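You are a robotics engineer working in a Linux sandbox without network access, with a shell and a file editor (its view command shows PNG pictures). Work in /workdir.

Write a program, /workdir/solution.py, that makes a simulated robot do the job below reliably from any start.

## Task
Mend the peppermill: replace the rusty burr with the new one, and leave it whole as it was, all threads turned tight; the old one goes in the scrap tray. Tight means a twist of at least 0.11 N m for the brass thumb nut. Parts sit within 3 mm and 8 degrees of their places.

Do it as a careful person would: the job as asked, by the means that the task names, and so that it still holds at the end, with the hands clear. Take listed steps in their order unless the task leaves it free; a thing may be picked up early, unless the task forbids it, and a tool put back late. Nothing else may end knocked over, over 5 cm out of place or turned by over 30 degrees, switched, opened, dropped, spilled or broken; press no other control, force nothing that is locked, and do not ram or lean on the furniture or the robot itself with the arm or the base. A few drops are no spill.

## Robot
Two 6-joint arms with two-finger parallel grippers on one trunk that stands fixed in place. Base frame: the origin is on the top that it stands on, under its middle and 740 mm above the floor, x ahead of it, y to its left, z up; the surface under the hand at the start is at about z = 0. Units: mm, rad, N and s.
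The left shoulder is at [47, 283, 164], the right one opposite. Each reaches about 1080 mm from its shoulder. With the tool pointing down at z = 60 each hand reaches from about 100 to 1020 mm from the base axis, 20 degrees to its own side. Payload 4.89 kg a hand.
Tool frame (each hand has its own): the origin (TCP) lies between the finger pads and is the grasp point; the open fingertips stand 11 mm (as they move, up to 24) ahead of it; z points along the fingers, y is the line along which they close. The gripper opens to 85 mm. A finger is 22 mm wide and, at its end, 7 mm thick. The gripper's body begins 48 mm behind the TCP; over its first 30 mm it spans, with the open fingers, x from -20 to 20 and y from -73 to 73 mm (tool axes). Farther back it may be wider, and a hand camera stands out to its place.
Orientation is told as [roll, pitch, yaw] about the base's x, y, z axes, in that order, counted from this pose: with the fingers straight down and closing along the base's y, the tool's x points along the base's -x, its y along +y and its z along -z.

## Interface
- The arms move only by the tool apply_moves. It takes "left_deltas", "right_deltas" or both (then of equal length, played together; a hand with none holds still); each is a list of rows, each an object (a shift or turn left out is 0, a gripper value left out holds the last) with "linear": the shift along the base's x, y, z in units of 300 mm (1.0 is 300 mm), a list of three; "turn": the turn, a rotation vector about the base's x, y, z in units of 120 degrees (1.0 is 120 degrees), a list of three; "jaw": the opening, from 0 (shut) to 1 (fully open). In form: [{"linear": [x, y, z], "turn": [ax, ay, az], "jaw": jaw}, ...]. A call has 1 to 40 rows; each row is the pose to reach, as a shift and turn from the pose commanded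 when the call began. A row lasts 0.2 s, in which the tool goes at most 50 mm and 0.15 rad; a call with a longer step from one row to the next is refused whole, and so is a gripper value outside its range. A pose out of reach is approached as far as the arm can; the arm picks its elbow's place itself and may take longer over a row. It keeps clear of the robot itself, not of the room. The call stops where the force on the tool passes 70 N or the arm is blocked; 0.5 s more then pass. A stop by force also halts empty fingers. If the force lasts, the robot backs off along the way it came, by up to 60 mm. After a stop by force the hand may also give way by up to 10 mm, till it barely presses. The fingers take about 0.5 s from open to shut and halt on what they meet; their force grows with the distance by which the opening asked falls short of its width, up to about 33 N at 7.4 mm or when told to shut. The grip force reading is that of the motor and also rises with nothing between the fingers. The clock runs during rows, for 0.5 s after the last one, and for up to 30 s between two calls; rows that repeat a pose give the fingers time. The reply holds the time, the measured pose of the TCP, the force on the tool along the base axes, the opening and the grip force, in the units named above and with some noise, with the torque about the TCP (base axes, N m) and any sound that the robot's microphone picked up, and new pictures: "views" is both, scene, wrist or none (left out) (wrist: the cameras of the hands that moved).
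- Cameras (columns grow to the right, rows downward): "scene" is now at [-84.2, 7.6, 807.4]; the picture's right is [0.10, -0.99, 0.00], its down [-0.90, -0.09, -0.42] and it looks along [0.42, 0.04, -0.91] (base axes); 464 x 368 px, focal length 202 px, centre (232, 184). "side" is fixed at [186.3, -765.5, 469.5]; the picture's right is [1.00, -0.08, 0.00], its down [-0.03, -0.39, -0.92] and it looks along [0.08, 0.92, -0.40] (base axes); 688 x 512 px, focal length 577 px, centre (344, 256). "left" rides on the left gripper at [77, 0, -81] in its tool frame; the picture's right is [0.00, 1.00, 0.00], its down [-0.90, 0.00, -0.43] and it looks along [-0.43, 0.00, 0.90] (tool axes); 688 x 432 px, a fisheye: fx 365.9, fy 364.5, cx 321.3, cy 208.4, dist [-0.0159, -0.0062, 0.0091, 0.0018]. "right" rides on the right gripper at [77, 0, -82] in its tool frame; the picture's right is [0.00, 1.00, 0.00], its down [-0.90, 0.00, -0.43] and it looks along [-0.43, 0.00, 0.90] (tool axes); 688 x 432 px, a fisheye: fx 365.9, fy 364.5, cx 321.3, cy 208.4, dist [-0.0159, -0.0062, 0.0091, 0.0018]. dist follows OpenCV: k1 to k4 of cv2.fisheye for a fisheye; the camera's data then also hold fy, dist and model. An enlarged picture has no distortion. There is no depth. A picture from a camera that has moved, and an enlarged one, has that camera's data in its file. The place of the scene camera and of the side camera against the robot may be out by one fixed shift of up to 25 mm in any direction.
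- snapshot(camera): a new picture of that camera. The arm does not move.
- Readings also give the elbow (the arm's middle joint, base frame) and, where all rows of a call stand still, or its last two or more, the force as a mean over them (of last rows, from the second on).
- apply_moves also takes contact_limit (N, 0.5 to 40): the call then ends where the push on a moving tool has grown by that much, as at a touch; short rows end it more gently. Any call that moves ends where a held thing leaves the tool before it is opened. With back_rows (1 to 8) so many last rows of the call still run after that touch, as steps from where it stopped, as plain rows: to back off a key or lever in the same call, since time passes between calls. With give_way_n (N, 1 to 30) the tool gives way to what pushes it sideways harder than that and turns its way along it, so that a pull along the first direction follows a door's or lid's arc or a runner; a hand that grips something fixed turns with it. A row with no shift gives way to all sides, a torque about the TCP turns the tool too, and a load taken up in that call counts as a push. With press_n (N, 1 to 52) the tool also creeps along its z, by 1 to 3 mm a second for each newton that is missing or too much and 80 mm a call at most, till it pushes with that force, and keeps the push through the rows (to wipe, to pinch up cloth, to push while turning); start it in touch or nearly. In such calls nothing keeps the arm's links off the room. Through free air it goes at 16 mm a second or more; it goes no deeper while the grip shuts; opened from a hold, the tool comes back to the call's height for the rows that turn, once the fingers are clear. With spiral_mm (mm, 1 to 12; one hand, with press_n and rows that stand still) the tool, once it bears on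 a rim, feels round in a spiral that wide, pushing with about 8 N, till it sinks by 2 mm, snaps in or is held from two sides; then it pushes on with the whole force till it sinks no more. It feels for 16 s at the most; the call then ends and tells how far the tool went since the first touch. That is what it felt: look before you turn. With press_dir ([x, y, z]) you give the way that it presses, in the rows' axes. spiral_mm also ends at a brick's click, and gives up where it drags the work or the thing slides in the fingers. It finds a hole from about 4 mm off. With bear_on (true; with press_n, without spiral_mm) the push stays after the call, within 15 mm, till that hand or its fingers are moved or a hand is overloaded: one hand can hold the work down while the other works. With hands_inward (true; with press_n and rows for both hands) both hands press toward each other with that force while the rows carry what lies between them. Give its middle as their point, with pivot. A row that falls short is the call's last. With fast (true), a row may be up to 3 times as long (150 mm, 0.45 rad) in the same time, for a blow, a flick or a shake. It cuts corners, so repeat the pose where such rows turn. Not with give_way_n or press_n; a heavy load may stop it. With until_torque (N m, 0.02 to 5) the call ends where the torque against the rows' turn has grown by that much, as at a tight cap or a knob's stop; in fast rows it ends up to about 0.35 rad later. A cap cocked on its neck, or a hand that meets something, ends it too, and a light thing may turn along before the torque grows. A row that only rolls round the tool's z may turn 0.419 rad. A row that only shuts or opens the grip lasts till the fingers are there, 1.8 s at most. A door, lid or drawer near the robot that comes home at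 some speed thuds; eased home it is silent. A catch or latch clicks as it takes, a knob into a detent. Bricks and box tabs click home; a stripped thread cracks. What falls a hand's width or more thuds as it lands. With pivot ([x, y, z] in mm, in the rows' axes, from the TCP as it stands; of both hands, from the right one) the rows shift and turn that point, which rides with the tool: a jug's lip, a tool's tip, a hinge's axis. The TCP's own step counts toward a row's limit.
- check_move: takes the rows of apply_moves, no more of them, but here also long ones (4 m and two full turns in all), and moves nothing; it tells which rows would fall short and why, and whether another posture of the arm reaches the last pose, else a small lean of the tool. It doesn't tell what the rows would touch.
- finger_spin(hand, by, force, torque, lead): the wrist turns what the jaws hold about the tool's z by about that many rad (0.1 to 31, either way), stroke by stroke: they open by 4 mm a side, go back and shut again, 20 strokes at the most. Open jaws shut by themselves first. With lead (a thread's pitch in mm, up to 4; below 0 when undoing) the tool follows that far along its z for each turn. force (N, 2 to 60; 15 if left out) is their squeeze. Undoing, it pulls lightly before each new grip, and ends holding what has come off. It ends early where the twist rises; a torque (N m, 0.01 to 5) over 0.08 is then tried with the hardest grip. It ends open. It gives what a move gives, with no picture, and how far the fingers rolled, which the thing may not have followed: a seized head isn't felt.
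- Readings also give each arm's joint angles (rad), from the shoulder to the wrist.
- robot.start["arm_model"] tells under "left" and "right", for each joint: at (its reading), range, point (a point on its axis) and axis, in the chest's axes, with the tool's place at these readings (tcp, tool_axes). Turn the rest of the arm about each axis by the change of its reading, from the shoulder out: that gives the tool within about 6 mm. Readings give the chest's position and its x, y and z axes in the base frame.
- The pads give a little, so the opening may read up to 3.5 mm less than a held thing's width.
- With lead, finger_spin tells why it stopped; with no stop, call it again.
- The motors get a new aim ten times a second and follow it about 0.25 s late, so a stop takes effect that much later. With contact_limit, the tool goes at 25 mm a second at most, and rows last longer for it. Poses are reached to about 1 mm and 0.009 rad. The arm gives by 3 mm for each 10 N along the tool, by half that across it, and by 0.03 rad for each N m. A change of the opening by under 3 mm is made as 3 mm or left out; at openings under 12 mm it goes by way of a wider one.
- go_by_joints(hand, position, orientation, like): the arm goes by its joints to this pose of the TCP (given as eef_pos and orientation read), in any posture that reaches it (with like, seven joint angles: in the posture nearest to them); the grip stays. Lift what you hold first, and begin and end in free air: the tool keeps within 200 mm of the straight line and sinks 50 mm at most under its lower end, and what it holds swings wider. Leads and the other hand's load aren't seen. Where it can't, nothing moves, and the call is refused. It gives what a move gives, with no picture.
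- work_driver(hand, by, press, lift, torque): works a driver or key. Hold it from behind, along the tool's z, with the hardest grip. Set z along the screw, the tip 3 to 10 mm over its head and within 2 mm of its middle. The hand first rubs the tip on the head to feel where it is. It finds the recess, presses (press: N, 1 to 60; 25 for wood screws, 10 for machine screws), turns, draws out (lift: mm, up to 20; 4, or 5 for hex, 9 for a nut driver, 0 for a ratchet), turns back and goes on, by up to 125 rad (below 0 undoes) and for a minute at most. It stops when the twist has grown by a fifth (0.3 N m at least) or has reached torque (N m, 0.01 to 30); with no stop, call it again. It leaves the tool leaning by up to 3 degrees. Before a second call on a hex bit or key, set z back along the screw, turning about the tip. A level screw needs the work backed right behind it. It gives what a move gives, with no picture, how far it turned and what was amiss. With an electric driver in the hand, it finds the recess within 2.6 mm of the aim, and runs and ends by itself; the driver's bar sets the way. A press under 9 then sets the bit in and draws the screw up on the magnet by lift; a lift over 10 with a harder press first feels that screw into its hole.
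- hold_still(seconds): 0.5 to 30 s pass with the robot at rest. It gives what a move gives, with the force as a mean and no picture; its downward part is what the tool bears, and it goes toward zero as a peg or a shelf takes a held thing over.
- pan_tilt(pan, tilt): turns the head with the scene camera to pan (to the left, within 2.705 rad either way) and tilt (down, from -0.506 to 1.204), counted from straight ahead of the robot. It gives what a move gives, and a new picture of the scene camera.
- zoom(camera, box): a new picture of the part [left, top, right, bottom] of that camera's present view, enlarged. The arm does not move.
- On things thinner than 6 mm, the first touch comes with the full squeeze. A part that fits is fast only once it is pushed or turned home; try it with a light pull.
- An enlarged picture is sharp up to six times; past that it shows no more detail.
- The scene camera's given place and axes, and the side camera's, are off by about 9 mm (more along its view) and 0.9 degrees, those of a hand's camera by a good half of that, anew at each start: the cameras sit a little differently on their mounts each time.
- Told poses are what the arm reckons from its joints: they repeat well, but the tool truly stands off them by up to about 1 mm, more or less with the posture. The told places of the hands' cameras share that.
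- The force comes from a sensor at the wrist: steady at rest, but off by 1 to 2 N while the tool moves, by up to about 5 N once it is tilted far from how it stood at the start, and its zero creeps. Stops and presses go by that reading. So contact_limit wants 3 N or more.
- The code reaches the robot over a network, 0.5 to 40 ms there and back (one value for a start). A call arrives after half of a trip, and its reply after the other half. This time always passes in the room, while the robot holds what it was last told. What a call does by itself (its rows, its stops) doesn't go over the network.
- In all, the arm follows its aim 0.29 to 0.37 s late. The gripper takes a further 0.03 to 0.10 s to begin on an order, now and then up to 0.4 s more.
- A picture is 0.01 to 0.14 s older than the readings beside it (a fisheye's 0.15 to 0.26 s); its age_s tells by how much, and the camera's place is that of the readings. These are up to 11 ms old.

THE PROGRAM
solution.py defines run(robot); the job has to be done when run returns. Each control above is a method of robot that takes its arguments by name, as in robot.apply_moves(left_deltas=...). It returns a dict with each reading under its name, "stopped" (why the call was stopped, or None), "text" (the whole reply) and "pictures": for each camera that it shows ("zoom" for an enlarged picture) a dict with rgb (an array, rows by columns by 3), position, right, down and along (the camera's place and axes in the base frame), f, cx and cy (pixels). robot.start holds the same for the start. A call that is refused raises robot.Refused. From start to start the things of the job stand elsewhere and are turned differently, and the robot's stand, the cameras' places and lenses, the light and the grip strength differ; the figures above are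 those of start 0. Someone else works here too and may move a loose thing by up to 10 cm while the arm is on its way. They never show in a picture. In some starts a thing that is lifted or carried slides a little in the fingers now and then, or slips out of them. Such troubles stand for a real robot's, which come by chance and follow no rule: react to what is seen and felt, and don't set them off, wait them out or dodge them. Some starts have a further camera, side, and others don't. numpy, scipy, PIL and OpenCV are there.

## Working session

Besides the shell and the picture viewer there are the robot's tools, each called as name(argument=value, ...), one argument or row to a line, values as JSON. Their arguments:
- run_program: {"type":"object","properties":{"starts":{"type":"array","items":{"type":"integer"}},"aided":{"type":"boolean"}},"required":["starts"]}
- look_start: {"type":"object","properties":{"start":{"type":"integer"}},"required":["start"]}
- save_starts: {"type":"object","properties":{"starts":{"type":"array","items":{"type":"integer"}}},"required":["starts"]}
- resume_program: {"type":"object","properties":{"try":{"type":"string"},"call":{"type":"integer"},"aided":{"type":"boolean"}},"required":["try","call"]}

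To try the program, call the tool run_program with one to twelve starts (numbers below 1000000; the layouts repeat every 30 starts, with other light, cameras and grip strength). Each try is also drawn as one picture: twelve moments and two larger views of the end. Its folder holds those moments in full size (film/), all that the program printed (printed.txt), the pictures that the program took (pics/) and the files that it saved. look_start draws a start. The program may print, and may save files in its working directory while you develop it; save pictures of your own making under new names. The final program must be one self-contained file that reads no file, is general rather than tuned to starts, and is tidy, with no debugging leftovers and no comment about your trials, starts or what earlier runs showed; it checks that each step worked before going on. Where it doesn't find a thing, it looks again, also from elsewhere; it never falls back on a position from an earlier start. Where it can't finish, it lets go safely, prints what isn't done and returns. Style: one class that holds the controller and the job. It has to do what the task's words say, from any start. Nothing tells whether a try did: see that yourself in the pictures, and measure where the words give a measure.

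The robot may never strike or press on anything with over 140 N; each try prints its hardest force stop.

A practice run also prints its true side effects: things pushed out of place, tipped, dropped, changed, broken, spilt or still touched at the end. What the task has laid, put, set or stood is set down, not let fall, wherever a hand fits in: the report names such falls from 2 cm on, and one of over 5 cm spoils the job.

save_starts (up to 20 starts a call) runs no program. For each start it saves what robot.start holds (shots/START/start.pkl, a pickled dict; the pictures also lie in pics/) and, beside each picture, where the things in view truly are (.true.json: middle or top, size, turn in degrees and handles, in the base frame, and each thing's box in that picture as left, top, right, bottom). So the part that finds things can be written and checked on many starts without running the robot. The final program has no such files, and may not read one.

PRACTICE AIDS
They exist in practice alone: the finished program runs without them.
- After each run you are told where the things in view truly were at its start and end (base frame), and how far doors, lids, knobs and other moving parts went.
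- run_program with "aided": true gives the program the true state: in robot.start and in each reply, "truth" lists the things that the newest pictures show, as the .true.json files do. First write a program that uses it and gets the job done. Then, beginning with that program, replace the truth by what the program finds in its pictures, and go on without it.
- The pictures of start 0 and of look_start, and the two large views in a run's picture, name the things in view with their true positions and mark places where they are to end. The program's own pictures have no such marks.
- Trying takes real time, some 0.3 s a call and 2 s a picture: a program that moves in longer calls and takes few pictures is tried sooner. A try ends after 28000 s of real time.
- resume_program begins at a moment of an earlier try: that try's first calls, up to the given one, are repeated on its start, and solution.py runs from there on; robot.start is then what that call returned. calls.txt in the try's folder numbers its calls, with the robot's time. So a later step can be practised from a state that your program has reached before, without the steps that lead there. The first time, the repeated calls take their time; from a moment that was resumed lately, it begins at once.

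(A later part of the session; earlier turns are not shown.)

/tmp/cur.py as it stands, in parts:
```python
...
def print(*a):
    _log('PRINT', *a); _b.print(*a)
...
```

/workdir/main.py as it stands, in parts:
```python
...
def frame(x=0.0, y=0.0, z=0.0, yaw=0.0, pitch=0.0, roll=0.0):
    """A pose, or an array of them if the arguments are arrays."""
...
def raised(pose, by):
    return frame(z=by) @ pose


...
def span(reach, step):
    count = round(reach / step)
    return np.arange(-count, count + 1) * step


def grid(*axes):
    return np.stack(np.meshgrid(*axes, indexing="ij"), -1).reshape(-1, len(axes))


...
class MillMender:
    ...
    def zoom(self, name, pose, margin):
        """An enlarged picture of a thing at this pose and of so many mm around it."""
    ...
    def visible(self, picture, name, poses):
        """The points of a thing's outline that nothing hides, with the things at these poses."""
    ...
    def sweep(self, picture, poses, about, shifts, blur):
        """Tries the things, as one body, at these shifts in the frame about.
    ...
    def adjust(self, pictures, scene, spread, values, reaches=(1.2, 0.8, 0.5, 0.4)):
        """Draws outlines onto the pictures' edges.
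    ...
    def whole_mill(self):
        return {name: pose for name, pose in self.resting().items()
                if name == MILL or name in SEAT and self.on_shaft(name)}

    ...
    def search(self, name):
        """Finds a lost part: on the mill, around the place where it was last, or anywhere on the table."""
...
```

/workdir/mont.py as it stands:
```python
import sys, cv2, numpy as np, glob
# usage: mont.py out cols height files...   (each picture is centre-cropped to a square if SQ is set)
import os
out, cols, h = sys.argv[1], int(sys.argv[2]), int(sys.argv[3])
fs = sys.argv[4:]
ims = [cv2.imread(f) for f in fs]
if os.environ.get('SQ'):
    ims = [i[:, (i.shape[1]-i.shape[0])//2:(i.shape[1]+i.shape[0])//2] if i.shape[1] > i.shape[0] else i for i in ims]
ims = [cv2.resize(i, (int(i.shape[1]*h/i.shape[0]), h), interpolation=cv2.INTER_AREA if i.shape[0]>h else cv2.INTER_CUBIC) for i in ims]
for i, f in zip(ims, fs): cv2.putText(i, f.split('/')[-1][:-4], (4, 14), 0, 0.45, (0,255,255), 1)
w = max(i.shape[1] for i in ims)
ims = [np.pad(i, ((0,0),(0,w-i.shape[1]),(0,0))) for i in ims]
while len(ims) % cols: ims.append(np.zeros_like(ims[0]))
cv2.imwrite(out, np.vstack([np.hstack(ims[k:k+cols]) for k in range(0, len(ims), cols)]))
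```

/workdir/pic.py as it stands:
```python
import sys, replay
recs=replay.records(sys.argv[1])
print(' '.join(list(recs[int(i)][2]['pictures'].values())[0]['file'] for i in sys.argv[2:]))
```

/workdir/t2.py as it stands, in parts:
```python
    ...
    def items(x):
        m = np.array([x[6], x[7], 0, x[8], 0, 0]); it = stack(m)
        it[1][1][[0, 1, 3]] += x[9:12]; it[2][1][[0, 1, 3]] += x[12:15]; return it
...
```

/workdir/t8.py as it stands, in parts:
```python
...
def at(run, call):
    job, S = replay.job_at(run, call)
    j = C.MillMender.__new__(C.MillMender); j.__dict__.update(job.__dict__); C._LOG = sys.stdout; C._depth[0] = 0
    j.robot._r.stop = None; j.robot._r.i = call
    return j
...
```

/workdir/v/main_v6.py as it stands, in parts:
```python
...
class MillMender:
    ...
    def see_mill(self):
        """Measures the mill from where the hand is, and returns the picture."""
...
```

```bash
cd /workdir && sed -n 12,42p runs/044_start100/calls.txt | cut -c1-200; grep -n "^\.[0-9]" runs/044_start100/printed.txt | head -5; cat lg.sh; diff v/main_v6.py main.py | head -150
```

```text
12 22.6 s apply_moves
13 23.7 s hold_still
14 23.7 s zoom
15 29.6 s apply_moves
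16 30.7 s hold_still
17 30.8 s zoom
18 33.2 s apply_moves
19 34.3 s hold_still
20 34.3 s zoom
21 36.2 s apply_moves
22 37.3 s hold_still
23 37.3 s zoom
24 41.6 s apply_moves
25 42.8 s hold_still
26 42.8 s zoom
27 48.3 s apply_moves
28 50.8 s apply_moves
29 51.9 s hold_still
30 51.9 s zoom
31 56.1 s apply_moves
32 61.3 s apply_moves
33 64.6 s apply_moves
34 65.7 s hold_still
35 65.7 s zoom
36 67.8 s apply_moves
37 69.2 s apply_moves
38 70.3 s hold_still
39 70.3 s zoom
40 75.7 s apply_moves
41 76.8 s hold_still
42 76.8 s snapshot
#!/bin/sh
# lg.sh run first_call last_call [width]: condensed log
python3 - "$@" <<'PY'
import sys, re
run, a, b = sys.argv[1], int(sys.argv[2]), int(sys.argv[3]); w = int(sys.argv[4]) if len(sys.argv) > 4 else 190
n = 0; last = ''
for l in open('/workdir/runs/%s/log.txt' % run):
    l = l.strip()
    m = re.match(r'(?:\.|>\w+ #)(\d+)', l)
    if m: n = int(m.group(1))
    if not a <= n <= b: continue
    if re.match(r'>(see_on|see_mill|see_rest|close_on|let_go|plan_gr|locate|measure_grip|park|nut_comes)|<see_on_shaft True|<see_resting \(|<grip_nut \[|choose|<see_mill pic|sweep', l): continue
    if ' check ' in l:
        if ' check ' in last: continue
    last = l
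    l = re.sub(r'cpu [0-9.]+ ', '', l); l = re.sub(r'TRUTH#\d+ [a-z ]*', 'T', l); l = l.replace("{'contact_limit': ", '{c').replace(', ', ' ').replace('-0.0 ', '0 ').replace('0.0 ', '0 ') if False else re.sub(r'TRUTH#\d+ [a-z ]*', 'T', l).replace("{'contact_limit': ", '{c').replace(', ', ' ')
    l = re.sub(r'(?<![\d.])-?0\.0(?!\d)', '0', l); l = re.sub(r'(\d)\.0(?!\d)', r'\1', l)
    if l.startswith('<locate ('): l = '<locate ' + l.split(') ', 1)[1]
    print(l[:w])
PY
188c188
<             across = (x > a - margin) & (x < b + margin) & (y > c - margin) & (y < d + margin)
---
>             across = [np.maximum(a - x, x - b), np.maximum(c - y, y - d)]
190,191c190,192
<             across = np.hypot(x - c, y - d) < a + (b - a) * np.clip((z - z0) / (z1 - z0), 0, 1) + margin
<         hit |= across & (z > z0 - margin) & (z < z1 + margin)
---
>             across = [np.hypot(x - c, y - d) - a - (b - a) * np.clip((z - z0) / (z1 - z0), 0, 1)]
>         beyond = np.array(across + [np.maximum(z0 - z, z - z1)])
>         hit |= (norm(np.maximum(beyond, 0), axis=0) if margin > 0 else beyond.max(0)) < margin
267,268c268,269
< FOOT = {NUT: circle(8, 3, 12), HOPPER: circle(21, 3, 24), CRANK: line((-40, 0, 8), (-16, 0, 8), 12),
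<         OLD_BURR: circle(9, 3, 12), NEW_BURR: circle(9, 3, 12)}
---
> CORE = {NUT: circle(8, 3, 12), HOPPER: np.r_[circle(23.5, 4, 24), circle(26, 44, 24)],
>         CRANK: line((-40, 0, 8), (-16, 0, 8), 12), OLD_BURR: circle(9, 3, 12), NEW_BURR: circle(9, 3, 12)}
440c441
<                        for body, room in ((points, margin), (wrist, margin + WRIST_RADIUS)))
---
>                        for body, room in ((points, margin), (wrist, WRIST_RADIUS + 2 * margin)))
693c694
<         cells = grid(xs, ys, [110])
---
>         cells = grid(xs, ys, [SEAT[CRANK] - 5 if self.on_shaft(HOPPER) else RING_TOP])
696,697c697
<         evidence = np.sort(brass, axis=0)[-2] * ~within(place(inv(self.things[LEAFLET]), cells * [1, 1, 0]),
<                                                         SOLIDS[LEAFLET], 40)
---
>         evidence = np.sort(brass, axis=0)[-2]
698a699
>         last = self.things[MILL]
699a701,702
>         for name, pose in self.resting().items():
>             evidence[within(place(inv(pose), cells * [1, 1, 0]), SOLIDS[name], 35)] = -1
702c705
<             evidence[norm(cells[:, :2] - spot[:2, 3], axis=1) < 50] = 0
---
>             evidence[norm(cells[:, :2] - spot[:2, 3], axis=1) < 50] = -1
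715,716c718,719
<             if score > 0.2:
<                 spot = at_height(pose, 0)
---
>             found = score > 0.25
>             if found:
718,721c721,722
<         else:
<             spot = None
<         self.things.update({name: (frame() if spot is None else spot) @ seat for name, seat in stack.items()})
<         return spot is not None
---
>         self.things.update({name: at_height(pose if found else last, 0) @ seat for name, seat in stack.items()})
>         return found
771,777c772,781
<         for reach, turn, step, needed in ((4, 0.04, 1, 0.6), (30, 0.4, 2, 0.45)):
<             shifts = grid(span(reach, step), span(reach, step), [0], span(turn, 0.02 * step))
<             spread = (reach, reach, 0.2, turn, 1e-5, 1e-5)
<             pose, quality = self.match(picture, MILL, mill, mill, shifts, 0.7 * step, spread)
<             if quality > needed:
<                 self.shift_mill(pose @ inv(mill))
<                 return picture
---
>         shifts, spread = grid(span(4, 1), span(4, 1), [0], span(0.04, 0.02)), (4, 4, 0.2, 0.04, 1e-5, 1e-5)
>         fits = [self.match(picture, MILL, mill, mill, shifts, 0.7, spread)]
>         if fits[0][1] < 0.6:
>             best, _ = self.sweep(picture, self.whole_mill(), mill, grid(span(30, 2), span(30, 2)), 1.4)
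>             guesses = mill @ frame(*best[0][:3], span(0.4, 0.08))
>             fits += [self.match(picture, MILL, guess, guess, shifts, 0.7, spread) for guess in guesses]
>         pose, quality = max(fits, key=lambda fit: fit[1])
>         if quality > 0.45:
>             self.shift_mill(pose @ inv(mill))
>             return picture
786,787c790,791
<         face = place(pose, (FACE if is_upright(pose) else FOOT)[name][:, :3])
<         return quality > 0.42 and self.colour_matches(name, picture, face).mean() > 0.4
---
>         face = place(pose, (FACE if is_upright(pose) else CORE)[name][:, :3])
>         return quality > 0.42 and self.colour_matches(name, picture, face).mean() > 0.35
858c862,863
<             if self.see_resting(name, guesses, 7) is None:
---
>             pose = self.see_resting(name, guesses, 7)
>             if pose is None:
864c869
<             pose = self.see_resting(name, guesses, 7, needed)
---
>             pose = self.see_resting(name, [pose] + guesses, 7, needed)
1065,1066c1070,1072
<         self.set_down([frame(x + further, y, TRAY_FLOOR[SCRAP], yaw)
<                        for further in (0, 12, 24) for yaw in (1.8, 2.35, 1.05, 3, 0)])
---
>         self.set_down([frame(x + dx, y + dy, TRAY_FLOOR[SCRAP]) @ lying(name, frame(yaw=yaw, pitch=pitch))
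>                        for pitch in (0, 0.25, -0.25) for dx, dy in ((0, 0), (12, 0), (24, 0), (-15, 15), (0, -20))
>                        for yaw in (1.8, 2.35, 1.05, 3, 0)])
1100c1106
<             if self.held_foot()[2] < seat + 1.5:
---
>             if self.held_foot()[2] < seat + 2.5:
1106c1112
<         if foot[2] > seat + 2 or norm(foot[:2]) > 6:
---
>         if foot[2] > seat + 2.8 or norm(foot[:2]) > 12:
1269c1275
<             self.park(self.held)
---
>             self.bring(self.held, self.park, self.is_parked)
1271c1277
<         self.move(at_height(self.aim, max(self.aim[2, 3], 330)))
---
>         self.move(at_height(self.aim, max(self.aim[2, 3], 280)))
```

```bash
cd /workdir && cat debug.py; cat draw.py; cat t8.py; cat replay.py
```

```text
# ---- development harness (not part of the final program) ----
import pickle as _pickle, time as _time, traceback as _tb, builtins as _b
_LOG = None
_NAMES = {MILL: 'peppermill body', NUT: 'brass thumb nut', CRANK: 'mill crank', HOPPER: 'brass hopper', OLD_BURR: 'rusty burr',
          NEW_BURR: 'new burr', SCRAP: 'scrap tray', SPARES: 'blue spares tray', LEAFLET: 'peppermill leaflet'}
_depth = [0]
def _log(*a):
    _LOG.write('  ' * _depth[0] + ' '.join(str(x) for x in a) + '\n'); _LOG.flush()
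def print(*a):
    _log('PRINT', *a); _b.print(*a)
def _p(T):
    e = np.degrees(Rotation.from_matrix(T[:3, :3]).as_euler('ZYX'))
    return '(%.1f %.1f %.1f | %.1f %.1f %.1f)' % (*T[:3, 3], *e)
def _f(x):
    if isinstance(x, np.ndarray) and x.shape == (4, 4): return _p(x)
    if isinstance(x, np.ndarray): return str(np.round(x, 2).tolist()) if x.size < 16 else 'arr%s' % (x.shape,)
    if isinstance(x, dict): return 'pic#%s' % x.get('call') if 'image' in x else '{%d}' % len(x)
    if isinstance(x, (list, tuple)): return '[' + ', '.join(_f(y) for y in x[:4]) + (', ..' if len(x) > 4 else '') + ']'
    if isinstance(x, (float, np.floating)): return '%.3f' % x
    if callable(x): return x.__name__
    return str(x)
class _Rec:
    def __init__(self, robot):
        self._r = robot; self.start = robot.start; self.Refused = robot.Refused; self.n = 0; self.truth = {}
        self._out = [] if type(robot).__name__ != 'Replay' else None
        self._keep('start', {}, robot.start)
    def _keep(self, name, kw, r):
        for t in r.get('truth') or []: self.truth[t['name']] = dict(t, call=self.n)
        if self._out is not None:
            r2 = {k: v for k, v in r.items() if not k.startswith(('chest', 'head')) and (name == 'start' or not k.startswith('left'))}
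            r2['pictures'] = {k: {a: b for a, b in p.items() if a != 'rgb'} for k, p in (r.get('pictures') or {}).items() if k in ('right', 'zoom')}
            if name != 'check_move': r2['text'] = 'head pan' + r['text'].split('head pan')[-1][:400]
            self._out.append((name, {k: v for k, v in kw.items() if 'deltas' not in k}, r2))
    def __getattr__(self, name):
        def call(**kw):
            r = getattr(self._r, name)(**kw); self.n += 1; self._keep(name, kw, r)
            if name in ('apply_moves', 'hold_still'):
                extra = [e for e in r['text'].split('head pan')[-1].split('\n')[1:] if 'changed by as much' not in e and 'stops so far' not in e and e.strip()]
                opts = {k: v for k, v in kw.items() if 'deltas' not in k}
                if extra or (opts and name != 'hold_still') or any('jaw' in row for row in kw.get('right_deltas', [])):
                    _log('.%d t%.0f' % (self.n, r['clock']), opts or '', r['right_eef_pos'], r['right_orientation'], 'F', r['right_wrist_force'], 'Mz', r['right_moment'][2], 'gap', r['right_finger_gap'], '!!' if extra else '', ' '.join(extra)[:230])
            if name == 'check_move' and 'every row' not in r['text']: _log('.%d check' % self.n, len(kw['right_deltas']), r['text'][:260].replace('\n', ' '))
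            return r
        return call
def _truth(self, name):
    t = self.robot.truth.get(_NAMES.get(name))
    if not t or name not in self.things: return ''
    c = np.array(t.get('centre', t.get('top')), float)
    pose = self.hand @ self.grip if self.held == name else self.things[name]
    mine = place(pose, np.array([[-30. if name == CRANK else 0, 0, 0]]))[0]
    return 'TRUTH#%d %s %s yaw %s tilt %s z %s | est %s err %s' % (t['call'], name, c[:2].tolist(), t.get('yaw'), t.get('tilt'), t.get('foot_top_z'), _p(pose), np.round(mine[:2] - c[:2], 1).tolist())
def _wrapm(m):
    f = getattr(MillMender, m)
    quiet = m in ('match', 'is_part', 'choose', 'adjust', 'sweep')
    def g(self, *a, **k):
        if not quiet:
            _log('>%s #%d' % (m, self.robot.n), *[_f(x) for x in a], *['%s=%s' % (x, _f(y)) for x, y in k.items()]); _depth[0] += 1
        t0 = _time.process_time()
        try:
            r = f(self, *a, **k)
        except Exception as e:
            if not quiet: _depth[0] -= 1
            _log('<%s RAISED %r' % (m, e)); raise
        if not quiet: _depth[0] -= 1
        name = a[0] if a and isinstance(a[0], str) else MILL if m in ('see_mill', 'calibrate', 'find_mill') else self.held if m == 'measure_grip' else NUT if m == 'measure_nut' else LEAFLET if m == 'find_leaflet' else None
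        if m == 'match': _log('match', _f(a[0]), a[1], _f(r))
        elif m == 'adjust':
            if len(a[0]) > 1: _log('adjust', np.round(r[0], 3).tolist(), _f(r[1]))
        elif m == 'is_part':
            face = place(a[2], (FACE if is_upright(a[2]) else CORE)[a[0]][:, :3]); c = np.median(sample(a[1]['image'], self.project(a[1], face)) - self.table_colour, axis=0)
            _log('is_part', a[0], r, 'q %.2f' % a[3], 'col %.2f' % self.colour_matches(a[0], a[1], face).mean(), 'rg %.2f bg %.2f g %.2f' % (c[0] - c[1], c[2] - c[1], c[1]))
        elif m == 'sweep':
            if len(a[1]) > 1: _log('sweep', np.round(r[0][0], 2).tolist(), '%.2f' % r[1])
        elif m == 'choose': _log('choose', _f(r))
        else:
            extra = _truth(self, name) if m in ('see_mill', 'calibrate', 'find_mill', 'measure_grip', 'locate', 'measure_nut', 'find_tray', 'find_leaflet', 'search') else ''
            if m == 'measure_grip': extra = 'grip ' + _p(self.grip) + ' ' + extra
            if m == 'calibrate': extra = 'mount ' + _p(self.mount) + ' ' + extra
            if r is not None or extra: _log('<%s' % m, _f(r), 'cpu %.1f' % (_time.process_time() - t0), extra)
        return r
    g.__name__ = m
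    setattr(MillMender, m, g)
for _m in ('get_ready survey find_tray find_leaflet find_mill calibrate see_mill see_on_shaft see_resting measure_grip scan search plan_grasp locate pick '
           'close_on let_go set_down park scrap fit bring grip_nut measure_nut nut_comes_off unscrew torque_up run_down tighten withdraw match is_part choose adjust sweep '
           'find_fallen stand_up check_end crank_is_straight straighten_crank').split():
    if hasattr(MillMender, _m): _wrapm(_m)
_note = MillMender.note
MillMender.note = lambda self, picture: dict(_note(self, picture), call=self.robot.n)


def run(robot, log='log.txt', hook=None):
    global _LOG
    _LOG = open(log, 'w'); _depth[0] = 0
    rec = _Rec(robot)
    job = MillMender(rec)
    if hook: hook(job)
    try:
        job.run()
    except Exception:
        _log(_tb.format_exc()); _b.print(_tb.format_exc()[-600:])
    _log('END calls', rec.n, 'clock', job.state['clock'], 'cpu', _time.process_time())
    if rec._out is not None:
        import lzma
        open('rec.pkl', 'wb').write(lzma.compress(_pickle.dumps(rec._out)))
    return job
import sys, cv2, numpy as np, replay
def overlay(job, S, pic, rgb, poses=None, scale=1):
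    im = np.ascontiguousarray(rgb[:, :, ::-1]); im = cv2.resize(im, None, fx=scale, fy=scale, interpolation=cv2.INTER_CUBIC)
    if poses is None:
        poses = {n: p for n, p in job.resting().items() if n in S.OUTLINE}
        if job.held: poses[job.held] = pic['hand'] @ job.grip
    for n, p in poses.items():
        for u, v in job.project(pic, S.place(p, job.visible(pic, n, poses)[:, :3])):
            cv2.circle(im, (int((u + .5) * scale * 16 - 8), int((v + .5) * scale * 16 - 8)), 20, (0, 255, 0), -1, cv2.LINE_AA, 4)
    return im
if __name__ == '__main__':
    run = sys.argv[1]; ims = []
    for c in map(int, sys.argv[2:]):
        job, S = replay.job_at(run, c)
        p = replay.loaded(list(job.robot._r.recs[c][2]['pictures'].values())[0]); pic = job.note(p)
        print(c, p['file'], p['rgb'].shape, p.get('age_s'))
        im = overlay(job, S, pic, p['rgb']); ims.append(cv2.resize(im, (int(im.shape[1] * 600 / im.shape[0]), 600)))
    cv2.imwrite('v/a.png', np.hstack(ims))
import replay, numpy as np, importlib.util, subprocess, sys, time
subprocess.run('cat main.py debug.py > /tmp/cur.py', shell=True)
spec = importlib.util.spec_from_file_location('cur', '/tmp/cur.py'); C = importlib.util.module_from_spec(spec); spec.loader.exec_module(C)
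def at(run, call):
    job, S = replay.job_at(run, call)
    j = C.MillMender.__new__(C.MillMender); j.__dict__.update(job.__dict__); C._LOG = sys.stdout; C._depth[0] = 0
    j.robot._r.stop = None; j.robot._r.i = call
    return j
if __name__ == '__main__':
    j = at('043_start84', 229)
    j.see_mill()
import pickle, glob, cv2, numpy as np, sys
class Diverged(BaseException): pass
class Refused(Exception): pass
def records(run):
    d = run if run.startswith('runs') else 'runs/' + run
    import lzma
    out = pickle.loads(lzma.decompress(open(d + '/rec.pkl', 'rb').read()))
    fs = sorted([f for f in glob.glob(d + '/pics/*.png') if ('_right' in f or '_zoom' in f) and '/000_' not in f], key=lambda f: int(f.split('/')[-1].split('_')[0]))
    for name, kw, r in out:
        for k, p in r['pictures'].items():
            if name == 'start': p['rgb'] = cv2.imread(d + '/pics/000_right.png')[:, :, ::-1].copy()
            elif fs: p['file'] = fs.pop(0)
    return out
def loaded(p):
    return dict(p, rgb=cv2.imread(p['file'])[:, :, ::-1].copy()) if 'file' in p else p
class Replay:
    replay = True; Refused = Refused
    def __init__(self, run, stop=None):
        self.recs = records(run); self.start = self.recs[0][2]; self.i = 0; self.stop = stop
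    def __getattr__(self, name):
        def call(**kw):
            self.i += 1
            if self.i >= len(self.recs) or self.recs[self.i][0] != name or (self.stop and self.i > self.stop): raise Diverged(self.i, name)
            r = dict(self.recs[self.i][2]); r['pictures'] = {k: loaded(p) for k, p in r['pictures'].items()}
            return r
        return call
def job_at(run, stop, S=None):
    """Replays a run with its own solution.py up to a call; returns the job and the module."""
    import importlib.util
    if S is None:
        spec = importlib.util.spec_from_file_location('sol', 'runs/%s/solution.py' % run); S = importlib.util.module_from_spec(spec); spec.loader.exec_module(S)
    box = []
    try: S.run(Replay(run, stop), log='/tmp/replay.txt', hook=box.append)
    except Diverged as e: print('replay ended', e)
    return box[0], S
if __name__ == '__main__':
    recs = records(sys.argv[1])
    for i in map(int, sys.argv[2:]):
        n, kw, r = recs[i]
        print(i, n, {k: (len(v) if isinstance(v, list) else v) for k, v in kw.items()}, [p.get('file') for p in r['pictures'].values()], r['text'][:900] if n == 'check_move' else '')
```

```bash
cd /workdir && python3 draw.py 044_start100 30 35 && grep -n "" runs/044_start100/log.txt | sed -n 1,75p | cut -c1-200 | grep -v "sweep" 
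```

```text
replay ended (31, 'apply_moves')
30 runs/044_start100/pics/037_zoom.png (688, 688, 3) 0.197
the thumb nut is not where it was; trying again
replay ended (36, 'apply_moves')
35 runs/044_start100/pics/044_zoom.png (688, 688, 3) 0.189
1:>get_ready #0
2:  >survey #2
3:    >find_leaflet #11 [pic#5, pic#8, pic#11]
4:    <find_leaflet None cpu 2.5 TRUTH#8 leaflet [477.0, -104.0] yaw -89.0 tilt 0 z [0.0, 265.0] | est (376.0 -112.0 0.0 | 1.1 0.0 0.0) err [-101.0, -8.0]
5:    >find_tray #11 spares tray [pic#5, pic#8, pic#11]
6:    <find_tray True cpu 0.1 TRUTH#5 spares tray [234.0, -333.0] yaw -103.0 tilt 0 z [0.0, 12.0] | est (228.0 -337.6 0.0 | 76.4 0.0 0.0) err [-6.0, -4.6]
7:    >find_tray #11 scrap tray [pic#5, pic#8, pic#11]
8:    <find_tray True cpu 0.1 TRUTH#11 scrap tray [166.0, 167.0] yaw -72.0 tilt 0 z [0.0, 22.0] | est (160.5 161.5 0.0 | 107.3 0.0 0.0) err [-5.5, -5.5]
9:    >find_mill #11 [pic#5, pic#8, pic#11]
34:    <find_mill True cpu 4.5 TRUTH#14 mill body [268.0, -164.0] yaw -27.0 tilt 0 z [0.0, 137.0] | est (266.3 -169.8 0.0 | 153.4 0.0 0.0) err [-1.7, -5.8]
35:  >calibrate #14
41:    adjust [1.271, 5.83, -1.073, -0.001, 0.009, 0.001, 1.191, 5.711, -0.005, 0.043, 0.051, -0.002, 0.024, 0.055, 0.0] 0.739
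42:    adjust [1.293, 5.845, -1.068, -0.002, 0.009, 0.001, 1.208, 5.72, -0.005, 0.051, 0.038, -0.001, 0.008, 0.02, -0.0] 0.782
43:  <calibrate True cpu 4.7 mount (1.3 5.8 -1.1 | -0.1 0.5 0.1) TRUTH#30 mill body [268.0, -164.0] yaw -27.0 tilt 0 z [0.0, 137.0] | est (267.5 -164.1 0.0 | 153.1 0.0 0.0) err [-0.5, -0.1]
44:  >find_tray #30 spares tray [pic#5, pic#8, pic#11]
45:  <find_tray True cpu 0.1 TRUTH#30 spares tray [234.0, -333.0] yaw -103.0 tilt 0 z [0.0, 12.0] | est (232.8 -332.9 0.0 | 76.5 0.0 0.0) err [-1.2, 0.1]
46:>bring #30 thumb nut park is_parked
47:  >pick #30 thumb nut
48:    >unscrew #30
49:      >measure_nut #30
50:        .31 t56  [266.2, -170.2, 199.9] [-0.003, 0.002, -1.526] F [-0.7, 0.6, -1.0] Mz 0.01 gap 42.0  
51:        >locate #33 thumb nut
52:          >see_mill #33
53:            match pic#35 mill body [(265.4 -163.1 -0.0 | 153.1 0.0 0.0), 0.792]
54:          <see_mill pic#35 cpu 0.5 TRUTH#35 mill body [268.0, -164.0] yaw -27.0 tilt 0 z [0.0, 137.0] | est (265.4 -163.1 -0.0 | 153.1 0.0 0.0) err [-2.6, 0.9]
55:          >see_on_shaft #35 thumb nut pic#35
56:            match pic#35 thumb nut [(265.5 -163.1 136.1 | 153.1 0.3 0.0), 0.230]
57:            is_part thumb nut False q 0.23 col 0.58 rg 0.07 bg -0.64 g 0.02
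58:            match pic#35 thumb nut [(265.5 -163.1 136.2 | 153.1 0.8 -0.0), 0.270]
59:            is_part thumb nut False q 0.27 col 0.58 rg 0.08 bg -0.63 g 0.01
60:          <see_on_shaft False cpu 0.4 
61:        <locate RAISED InterruptedError('the thumb nut is not where it was')
62:      <measure_nut RAISED InterruptedError('the thumb nut is not where it was')
63:    <unscrew RAISED InterruptedError('the thumb nut is not where it was')
64:  <pick RAISED InterruptedError('the thumb nut is not where it was')
65:  PRINT the thumb nut is not where it was; trying again
66:  >search #35 thumb nut
67:    .36 t68  [267.2, -164.4, 199.8] [0.002, 0.0, 2.669] F [-0.3, 0.9, 0.1] Mz 0.03 gap 85.2  
68:    >see_mill #37
69:      match pic#39 mill body [(265.5 -163.1 -0.1 | 153.1 0.0 0.0), 0.718]
70:    <see_mill pic#39 cpu 0.4 TRUTH#39 mill body [268.0, -164.0] yaw -27.0 tilt 0 z [0.0, 137.0] | est (265.5 -163.1 -0.1 | 153.1 0.0 0.0) err [-2.5, 0.9]
71:    >see_on_shaft #39 thumb nut pic#39
72:      match pic#39 thumb nut [(265.5 -163.1 125.6 | 153.1 -0.6 -0.0), 0.266]
73:      is_part thumb nut False q 0.27 col 1.00 rg 0.07 bg -0.95 g -0.16
74:      match pic#39 thumb nut [(265.5 -163.1 125.6 | 153.1 -0.6 -0.0), 0.266]
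75:      is_part thumb nut False q 0.27 col 1.00 rg 0.07 bg -0.95 g -0.16
```

View /workdir/v/a.png

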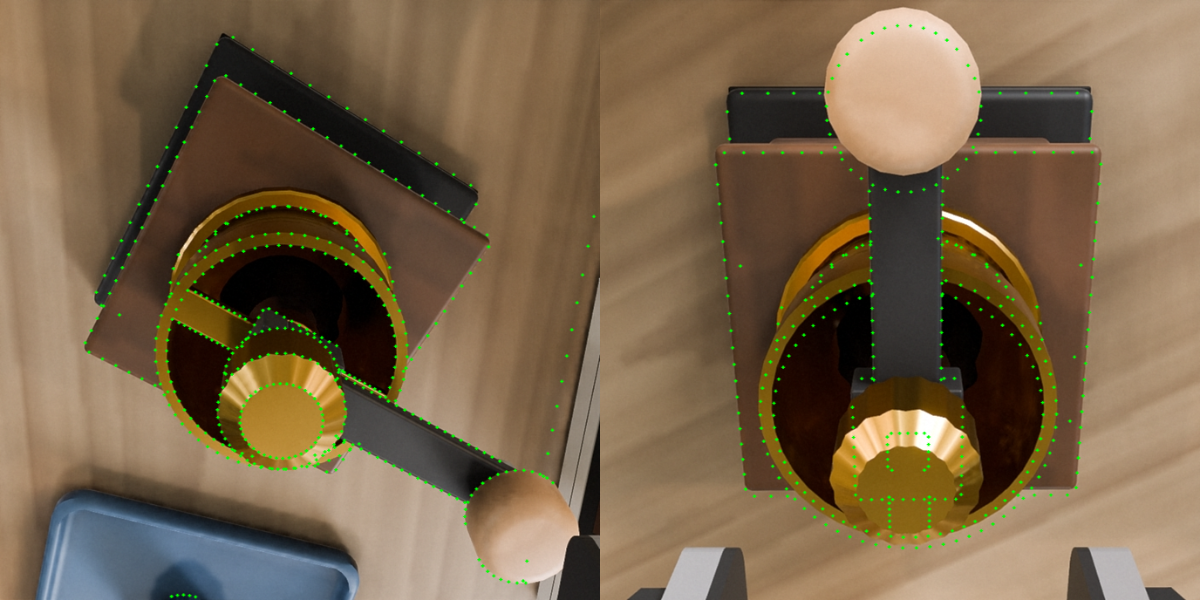

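```bash
cd /workdir && cat > t11.py <<'EOF'
from t8 import *
import io, contextlib
def probe(run, call=33):
    with contextlib.redirect_stdout(io.StringIO()):
        j = at(run, call)
    C._LOG = open('/dev/null','w')
    mill = j.things[C.MILL]
    pic = j.zoom(C.MILL, C.raised(mill, 20), 12)
    shifts, spread = C.grid(C.span(4, 1), C.span(4, 1), [0], C.span(0.04, 0.02)), np.array((4, 4, 0.2, 0.04, 1e-5, 1e-5))
    def scene(values): return j.mount, {C.MILL: mill @ C.frame(*values)}
    whole = j.whole_mill()
    def scene2(values): return j.mount, {n: mill @ C.frame(*values) @ np.linalg.inv(mill) @ p for n, p in whole.items()}
    starts = [np.zeros(6)] + j.sweep(pic, {C.MILL: mill}, mill, shifts, 0.7)[0]
    print(run, len(j.visible(pic, C.MILL, {C.MILL: mill})))
    for s in starts:
        v, q = j.adjust([pic], scene, spread, s); v2, q2 = j.adjust([pic], scene2, spread, s)
        print('   ', s[:2], v[:3].round(2), '%.2f' % q, '| whole', v2[:3].round(2), '%.2f' % q2)
for r in sys.argv[1:]:
    try: probe(r)
    except BaseException as e: print(r, 'ERR', repr(e))
EOF
python3 t11.py 044_start100 044_start84 044_start97 043_start84 044_start99 044_start93 043_start80
```

```text
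044_start100 102
    [0. 0.] [ 0.3   0.06 -0.01] 0.74 | whole [-0.07 -0.    0.08] 0.79
    [1. 0.] [ 0.48  0.06 -0.  ] 0.74 | whole [-0.07 -0.    0.08] 0.80
    [3. 0.] [ 2.32  0.07 -0.01] 0.79 | whole [ 2.32  0.06 -0.01] 0.36
    [-1.  0.] [-0.82  0.06 -0.02] 0.55 | whole [-0.07 -0.    0.08] 0.79
    [ 1. -2.] [ 0.94 -1.3  -0.  ] 0.36 | whole [ 0.95 -2.    0.  ] 0.23
044_start84 97
    [0. 0.] [-0.05  0.03  0.03] 0.66 | whole [-0.28 -0.01  0.11] 0.81
    [0. 0.] [-0.05  0.03  0.03] 0.66 | whole [-0.28 -0.01  0.11] 0.81
    [2. 0.] [1.96 0.03 0.02] 0.67 | whole [1.96 0.02 0.04] 0.36
    [1. 2.] [ 1.1   1.75 -0.01] 0.28 | whole [1.31 2.18 0.01] 0.32
    [ 1. -2.] [ 1.1 -1.5  0. ] 0.24 | whole [ 1.42 -2.05  0.01] 0.27
044_start97 101
    [0. 0.] [ 0.65  0.64 -0.03] 0.66 | whole [0.06 0.12 0.03] 0.70
    [1. 1.] [ 0.66  0.64 -0.03] 0.66 | whole [0.09 0.14 0.03] 0.72
    [3. 1.] [ 2.94  0.58 -0.05] 0.68 | whole [ 2.84  0.51 -0.01] 0.38
    [ 2. -1.] [ 1.81 -0.35 -0.01] 0.38 | whole [ 2.   -0.88  0.01] 0.32
    [-1.  1.] [-0.66  0.65 -0.04] 0.49 | whole [-0.5   0.69 -0.01] 0.39
043_start84 93
    [0. 0.] [-0.06 -0.16  0.01] 0.73 | whole [-0.21 -0.16 -0.01] 0.83
    [0. 0.] [-0.06 -0.16  0.01] 0.73 | whole [-0.21 -0.16 -0.01] 0.83
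    [2. 0.] [ 1.87 -0.16 -0.  ] 0.64 | whole [ 1.87 -0.16  0.01] 0.36
    [1. 2.] [ 0.73  1.53 -0.  ] 0.26 | whole [ 1.13  2.13 -0.01] 0.29
    [ 1. -2.] [ 0.83 -1.72  0.  ] 0.27 | whole [ 1.41 -2.08  0.01] 0.26
044_start99 ERR Diverged(34, 'hold_still')
044_start93 ERR Diverged(34, 'hold_still')
043_start80 ERR Diverged(34, 'hold_still')
```

```bash
cd /workdir && python3 mont.py v/a.png 2 688 $(python3 pic.py 043_start84 35) $(python3 pic.py 044_start84 35)
```

```text
(no output)
```

View /workdir/v/a.png

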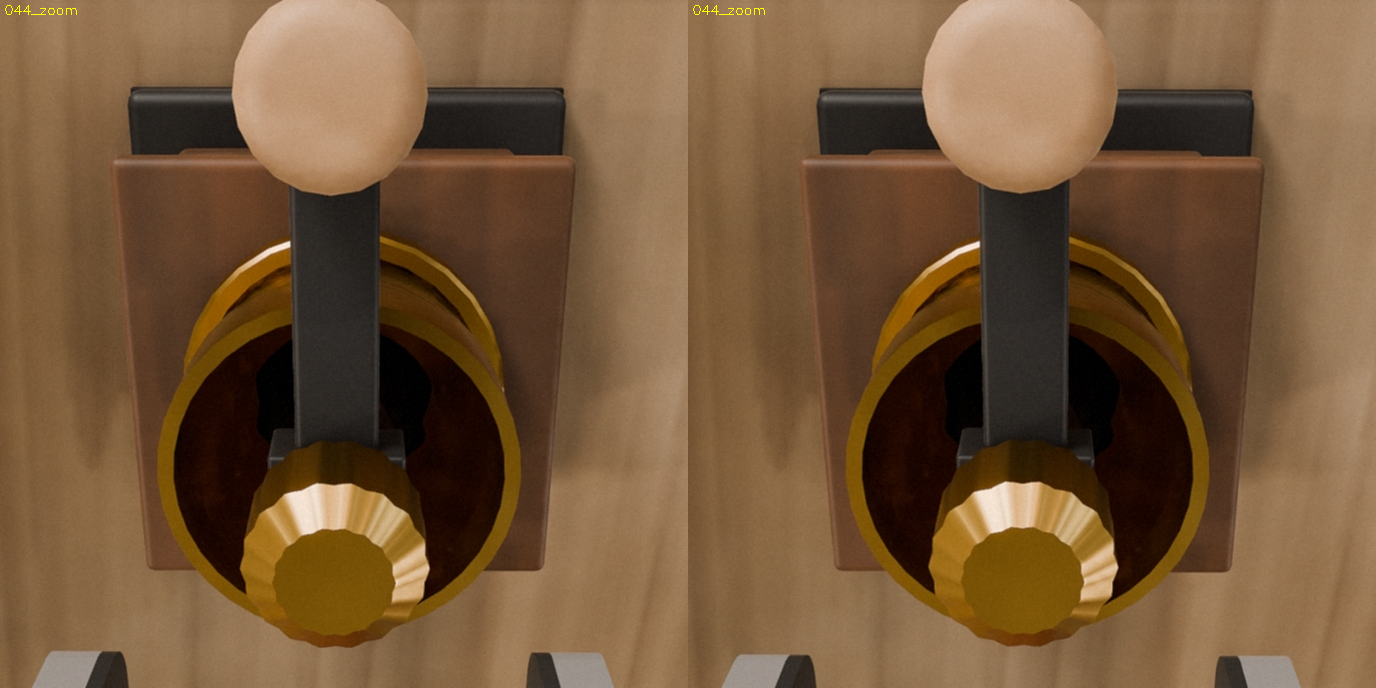

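```bash
cd /workdir && cat > t12.py <<'EOF'
import glob, re, numpy as np, sys
tot = 0; bad = []
for f in sorted(glob.glob('runs/0[34]*_start*/log.txt')):
    prev = None
    for l in open(f):
        m = re.search(r'<(calibrate|see_mill) (\S+).*est \(([-\d.]+) ([-\d.]+) ([-\d.]+) \| ([-\d.]+).*err \[([-\d.]+), ([-\d.]+)\]', l)
        if m:
            p = np.array([float(m.group(3)), float(m.group(4))]); e = np.array([float(m.group(7)), float(m.group(8))])
            if m.group(1) == 'see_mill':
                tot += 1
                if prev is not None and np.linalg.norm(e - e0) > 1.6: bad.append((f.split('/')[1], m.group(2), (p - prev).round(1).tolist(), (e - e0).round(1).tolist()))
            else: e0 = e
            prev = p
print(tot, len(bad))
for b in bad: print(b)
EOF
python3 t12.py | tail -40
```

```text
849 13
('031_start8', 'pic#477', [1.0, -0.6], [1.8, -0.7])
('034_start36', 'pic#416', [-0.1, 2.4], [-0.1, 2.3])
('035_start79', 'pic#442', [-2.2, 2.5], [-1.2, 1.2])
('043_start88', 'pic#248', [0.1, 1.0], [0.2, 1.6])
('044_start100', 'pic#35', [-2.1, 1.0], [-2.1, 1.0])
('044_start100', 'pic#39', [0.1, 0.0], [-2.0, 1.0])
('044_start101', 'pic#237', [0.0, 2.9], [0.1, 2.0])
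('044_start84', 'pic#35', [-0.2, 1.9], [-0.2, 1.9])
('044_start84', 'pic#39', [-0.1, 0.3], [-0.3, 2.2])
('044_start97', 'pic#35', [-2.3, 1.9], [-2.3, 1.9])
('044_start97', 'pic#43', [-0.3, 0.9], [-1.4, 0.9])
('044_start97', 'pic#257', [-0.6, 1.1], [-1.0, 1.7])
('044_start97', 'pic#342', [1.7, -2.2], [0.2, -2.4])
```

```bash
cd /workdir && cat > t13.py <<'EOF'
from t8 import *
import io, contextlib
subprocess.run('cat v/main_v6.py > /tmp/v6.py', shell=True)
spec = importlib.util.spec_from_file_location('v6', '/tmp/v6.py'); V = importlib.util.module_from_spec(spec); spec.loader.exec_module(V)
for run in ('044_start100', '044_start84', '044_start97', '043_start84'):
  for M in (V, C):
    with contextlib.redirect_stdout(io.StringIO()):
        j = at(run, 33)
    C._LOG = open('/dev/null','w')
    k = M.MillMender.__new__(M.MillMender); k.__dict__.update(j.__dict__)
    before = k.things[C.MILL].copy()
    pic = k.see_mill()
    print(run, M.__name__, (np.linalg.inv(before) @ k.things[C.MILL])[:3, 3].round(2), len(k.visible(pic, C.MILL, {C.MILL: before})))
EOF
python3 t13.py; grep -h "match pic#3[3-7] mill body" runs/04[0-4]_start*/log.txt | awk '{print $NF}' | tr '\n' ' '
```

```text
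044_start100 v6 [ 2.32  0.07 -0.01] 104
044_start100 cur [ 2.32  0.07 -0.01] 104
044_start84 v6 [1.96 0.03 0.02] 100
044_start84 cur [1.96 0.03 0.02] 100
044_start97 v6 [ 2.94  0.58 -0.05] 104
044_start97 cur [ 2.94  0.58 -0.05] 104
043_start84 v6 [-0.06 -0.16  0.01] 95
043_start84 cur [-0.06 -0.16  0.01] 95
0.729] 0.827] 0.793] 0.833] 0.733] 0.690] 0.821] 0.802] 0.772] 0.826] 0.731] 0.806] 0.792] 0.747] 0.792] 0.668] 0.760] 0.769] 0.683] 0.729] 0.859] 0.682] 0.650] 0.739] 
```

```bash
cd /workdir && ./lg.sh 044_start84 36 172 | grep -v "^match" | grep -v "is_part.*False" | cut -c1-220 | tail -50
```

```text
.36 t62  [216.7 -20.9 200.2] [0.002 0 1.653] F [-0.3 -0.1 0.7] Mz 0.05 gap 85.2
<see_on_shaft False cpu 0.4
>scan #39 thumb nut [216.27 -21.13] 0.550
<scan False cpu 19.9
>scan #50 thumb nut [190 -110] 0.550
is_part thumb nut True q 0.43 col 0.75 rg 0.07 bg -1.04 g -0.01
.58 t110 {c6} [265.3 40.2 120.1] [0 0.002 0.895] F [-0.6 -0.4 0.8] Mz 0.04 gap 85.2
<scan False cpu 24.1
>scan #67 thumb nut [190 110] 0.550
<scan False cpu 19.4
>scan #78 thumb nut [390 -110] 0.550
<scan False cpu 20.4
>scan #89 thumb nut [390 110] 0.550
<scan False cpu 13.3
>scan #100 thumb nut [190 -330] 0.550
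<scan False cpu 13.5
>scan #111 thumb nut [190 330] 0.550
<scan False cpu 13.4
>scan #122 thumb nut [390 -330] 0.550
<scan False cpu 13.7
>scan #133 thumb nut [390 330] 0.550
<scan False cpu 13.9
>scan #144 thumb nut [216.27 -21.13] 0
is_part thumb nut True q 0.72 col 0.00 rg 0.10 bg -0.01 g -0.29
.152 t318 {c6} [211.3 -61.2 184.9] [0.002 0.004 0.843] F [-0.9 -0.2 0.9] Mz 0.02 gap 85.2
is_part thumb nut True q 0.53 col 0.67 rg 0.17 bg -0.93 g -0.31
<scan True cpu 10.1
<search None T[217 -21] yaw -85 tilt 0 z [127 146] | est (216.9 -50.3 77.5 | -85.2 89.9 -0.1) err [-0.1 -29.3]
>pick #154 thumb nut
<plan_grasp (0 0 35.8 | 0 0 0) cpu 4.7
.156 t330  [211.2 -61.2 184.9] [0.002 0.004 0.843] F [-1.1 -0.4 1] Mz 0.03 gap 41.2
.158 t338 {c6} [218.2 -63.4 127.8] [0 0 -1.48] F [-0.9 -0.4 1.4] Mz 0.01 gap 41.2
<locate T[217 -21] yaw -85 tilt 0 z [127 146] | est (216.9 -50.3 77.5 | -85.2 89.9 -0.1) err [-0.1 -29.3]
.162 t342 {c6} [218.1 -63.5 100.3] [0 0 -1.48] F [-0.6 -1 1.1] Mz 0.04 gap 41.2
<locate T[217 -21] yaw -85 tilt 0 z [127 146] | est (216.9 -50.3 77.5 | -85.2 89.9 -0.1) err [-0.1 -29.3]
.165 t344  [218.3 -63.6 100.4] [0 0 -1.482] F [0.8 -1.5 1] Mz 0 gap 19.2
>set_down #166 [(445.2 -345.8 10.9 | -140.5 61.3 0.3) (443.6 -355.6 10.9 | 123 61.3 0.3) (438.6 -343 10.9 | -77.5 61.3 0.3) (485.1 -345.7 10.9 | -139.7 61.3 0.3) ..]
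.170 t358 {c6} [443.4 -355.2 134.3] [0.005 -0.494 2.143] F [-2.3 -1.1 -10.5] Mz -0.15 gap 18.8
<set_down RAISED InterruptedError('the hand was stopped on its way down')
<park RAISED InterruptedError('the hand was stopped on its way down')
PRINT the hand was stopped on its way down; trying again
>set_down #171 [(445.2 -345.8 10.9 | -140.5 61.3 0.3) (443.6 -355.6 10.9 | 123 61.3 0.3) (438.6 -343 10.9 | -77.5 61.3 0.3) (485.1 -345.7 10.9 | -139.7 61.3 0.3) ..]
```

```bash
cd /workdir && ./lg.sh 044_start97 36 60 | cut -c1-200 | head -30; echo; ./lg.sh 044_start97 240 300 | cut -c1-220
```

```text
.36 t65  [295 -24 199.9] [0.002 -0.002 2.239] F [-0.1 0.2 0.5] Mz 0.01 gap 85
match pic#39 mill body [(294.1 -23.8 -0.1 | 128.2 0 0) 0.651]
match pic#39 thumb nut [(294.5 -23.7 126.4 | 128.2 -0.1 0.6) 0.917]
is_part thumb nut True q 0.92 col 1.00 rg 0.09 bg -1.13 g -0.17
<search None T[296 -23] yaw -52 tilt 0 z [127 146] | est (294.5 -23.7 126.4 | 128.2 -0.1 0.6) err [-1.5 -0.7]
>pick #39 thumb nut
>unscrew #39
>measure_nut #39
.40 t70  [293.1 -21.6 219.8] [0.002 -0.002 2.239] F [-0.4 -0.3 0.3] Mz -0.01 gap 41.3
match pic#43 mill body [(293.8 -22.9 -0.1 | 128.3 0 0) 0.765]
match pic#43 thumb nut [(294 -22.9 125.7 | 128.3 -1 0.5) 0.798]
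is_part thumb nut True q 0.80 col 1.00 rg 0.07 bg -1.06 g -0.18
<locate T[296 -23] yaw -52 tilt 0 z [127 146] | est (294 -22.9 125.7 | 128.3 -1 0.5) err [-2 0.1]
<measure_nut 125.832 T[296 -23] yaw -52 tilt 0 z [127 146] | est (294 -22.9 125.7 | 128.3 -1 0.5) err [-2 0.1]
>grip_nut #43 125.832 -2.850
.44 t74  [293.8 -23.4 199.9] [0.002 -0.002 2.239] F [-0.1 -0.1 0.7] Mz 0 gap 36
.47 t85 {c6} [293.9 -22.8 152] [0.002 -0.004 -2.089] F [-0.7 0.5 -0.4] Mz 0 gap 36
.49 t87  [295.1 -23.2 152] [0.002 -0.004 -2.089] F [2.8 -1.9 0.4] Mz -0.01 gap 24.8
.50 t91 {'until_torque': 1} [294.9 -23.3 153.2] [0 0.002 -2.681] F [4.5 -1.1 0.4] Mz -0.02 gap 24.8
>grip_nut #50 126.739 -2.850
.51 t92  [295 -23.4 153.1] [0 0 -2.678] F [0 0.5 0.2] Mz -0.01 gap 36.8
.55 t99  [295.2 -23.2 153.1] [0 -0.005 -2.091] F [2.4 -1.8 0.7] Mz -0.01 gap 24.8
.56 t103 {'until_torque': 1} [295.1 -22.8 153.9] [0.002 0 -2.679] F [2.8 -3.2 0.2] Mz -0.03 gap 24.8
>grip_nut #56 127.646 -2.850
.57 t105  [295.3 -23 153.8] [-0.002 0 -2.678] F [-0.4 0.3 -0.2] Mz -0.01 gap 36

match pic#242 mill body [(293.8 -23.2 -0.4 | 128.5 0 0) 0.706]
match pic#244 hopper [(265.4 12.6 177.4 | 128.7 -0.4 0.2) 0.868]
<measure_grip True grip (-0.5 0.2 -42.3 | -0.1 -0.4 0) T[266 13] yaw -51 tilt 0 z [178 226] | est (265.4 12.6 177.4 | 128.7 -0.4 0.2) err [-0.6 -0.4]
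.246 t394 {c6} [293.4 -22.1 188.6] [-0.002 0.007 2.248] F [-0.4 0.1 -1] Mz 0 gap 58.1
match pic#248 hopper [(293.8 -22.6 146.5 | 128.7 0.2 0) 0.853]
<measure_grip True grip (-0.3 0.1 -42.3 | -0.1 -0.2 0.1) T[294 -22] yaw -51 tilt 1 z [147 195] | est (293.8 -22.6 146.5 | 128.7 0.2 0) err [-0.2 -0.6]
.250 t402 {c3.5} [293.9 -22.8 117.6] [-0.002 0.007 2.248] F [-0.2 -0.2 -1.5] Mz 0 gap 58.1
.251 t404 {c3.5} [293.9 -22.9 107] [-0.002 0.007 2.248] F [-0.3 0.7 -1.8] Mz 0.01 gap 58.1
match pic#253 hopper [(293.9 -23.5 64.9 | 128.5 -0.4 0.1) 0.876]
<measure_grip True grip (-0.2 0.5 -42.3 | -0.3 -0.8 0.2) T[295 -23] yaw -51 tilt 0 z [65 114] | est (293.9 -23.5 64.9 | 128.5 -0.4 0.1) err [-1.1 -0.5]
.254 t407  [293.9 -22.9 107.2] [-0.002 0.007 2.248] F [-0.4 0.8 0.5] Mz 0.01 gap 85
match pic#257 mill body [(293.2 -22.1 -0.5 | 128.5 0 0) 0.814]
match pic#257 hopper [(293.2 -22.4 64.1 | 128.8 -0.9 -0.1) 0.903]
is_part hopper True q 0.90 col 1.00 rg 0.08 bg -1.13 g -0.13
<locate T[295 -23] yaw -51 tilt 0 z [65 113] | est (293.2 -22.4 64.1 | 128.8 -0.9 -0.1) err [-1.8 0.6]
>bring #257 crank fit is_fitted
>pick #257 crank
<plan_grasp (0 0 27 | 0 0 0) cpu 0.1
.259 t412  [293.6 -22.8 200.2] [-0.002 0.007 2.248] F [-0.9 -0.4 0.1] Mz 0 gap 37.1
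.261 t420 {c6} [192.3 132.8 67.4] [0.004 -0.005 2.233] F [-0.8 0.2 1] Mz 0.01 gap 37.1
match pic#263 crank [(193.3 132.2 0 | 128.1 0 0) 0.928]
is_part crank True q 0.93 col 1.00 rg -0.18 bg 0.24 g -1.03
<locate T[213 109] yaw -52 tilt 0 z [0 30] | est (193.3 132.2 0 | 128.1 0 0) err [-1.2 -0.4]
.265 t425 {c6} [193 132.3 27.1] [0.004 -0.005 2.233] F [-0.7 -0.5 0.8] Mz 0.01 gap 37.1
match pic#267 crank [(193.4 132.4 -0.1 | 128.1 0 0) 0.868]
is_part crank True q 0.87 col 1.00 rg -0.18 bg 0.21 g -1.20
<locate T[213 109] yaw -52 tilt 0 z [0 30] | est (193.4 132.4 -0.1 | 128.1 0 0) err [-1.1 -0.3]
.268 t427  [193 132.3 27.3] [0.004 -0.005 2.233] F [-0.6 -0.6 1] Mz 0.01 gap 19.9
>fit #269 crank
match pic#273 mill body [(293.6 -23 -0.5 | 128.6 0 0) 0.438]
match pic#273 mill body [(293.3 -22.4 -0.5 | 107.4 0 0) 0.224]
match pic#273 mill body [(293.3 -23.2 -0.5 | 110.3 0 0) 0.255]
match pic#273 mill body [(295.7 -22.8 -0.5 | 116.9 0 0) 0.237]
match pic#273 mill body [(293.2 -22.3 -0.5 | 119.2 0 0) 0.248]
match pic#273 mill body [(293.6 -22 -0.5 | 126.7 0 0) 0.357]
match pic#273 mill body [(293.6 -23 -0.5 | 128.6 0 0) 0.438]
match pic#273 mill body [(292.5 -22.9 -0.5 | 130 0 0) 0.365]
match pic#273 mill body [(291.2 -25.5 -0.5 | 135.7 0 0) 0.301]
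match pic#273 mill body [(293 -22.2 -0.5 | 142.7 0 0) 0.230]
match pic#273 mill body [(293.2 -23.2 -0.5 | 144.5 0 0) 0.231]
match pic#273 mill body [(293.3 -23.3 -0.5 | 153.3 0 0) 0.241]
>find_mill #282 [pic#276 pic#279 pic#282]
<find_mill True T[295 -23] yaw -52 tilt 0 z [0 137] | est (294.7 -23.2 -0.5 | -52 0 0) err [-0.3 -0.2]
<see_mill RAISED InterruptedError('the mill had moved')
<fit RAISED InterruptedError('the mill had moved')
PRINT the mill had moved; trying again
>fit #285 crank
match pic#289 mill body [(293.5 -24.2 -0.5 | -51.4 0 0) 0.621]
match pic#291 crank [(357.3 -31.6 192.3 | -51.5 -0.8 -0.3) 0.923]
<measure_grip True grip (-0.3 -0.2 -27.2 | 0.9 -0.4 -0.3) T[339 -7] yaw 128 tilt 0 z [192 222] | est (357.3 -31.6 192.3 | -51.5 -0.8 -0.3) err [-0.4 -1.1]
.293 t469 {c6} [293.6 -24.5 173.5] [0.005 0.009 -0.916] F [-0.3 0.2 0.6] Mz 0 gap 19.9
match pic#295 crank [(293.4 -24.1 146.4 | -51.7 0.1 0) 0.889]
<measure_grip True grip (-0.3 -0.1 -27.3 | 0.8 -0.4 -0.3) T[275 0] yaw 128 tilt 1 z [146 177] | est (293.4 -24.1 146.4 | -51.7 0.1 0) err [-0.2 -0.5]
.298 t475 {c3.5} [293.7 -24 157.7] [0.005 0.009 -0.916] F [-0.3 0.9 -0.4] Mz -0.01 gap 19.9
.299 t479 {'press_n': 6 'spiral_mm': 3 'press_dir': [0 0 -1]} [294.4 -23.7 142.2] [0.005 0.007 -0.916] F [-0.6 0 1.4] Mz 0.02 gap 19.9 !! stopped in row 5 (right hand): it sank and bears aga
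match pic#301 crank [(294.3 -23.3 114.7 | -51.6 0 0) 0.928]
<measure_grip True grip (-0.2 0 -27.5 | 0.9 -0.4 -0.3) T[276 1] yaw 128 tilt 1 z [115 146] | est (294.3 -23.3 114.7 | -51.6 0 0) err [-0.4 -0.8]
```

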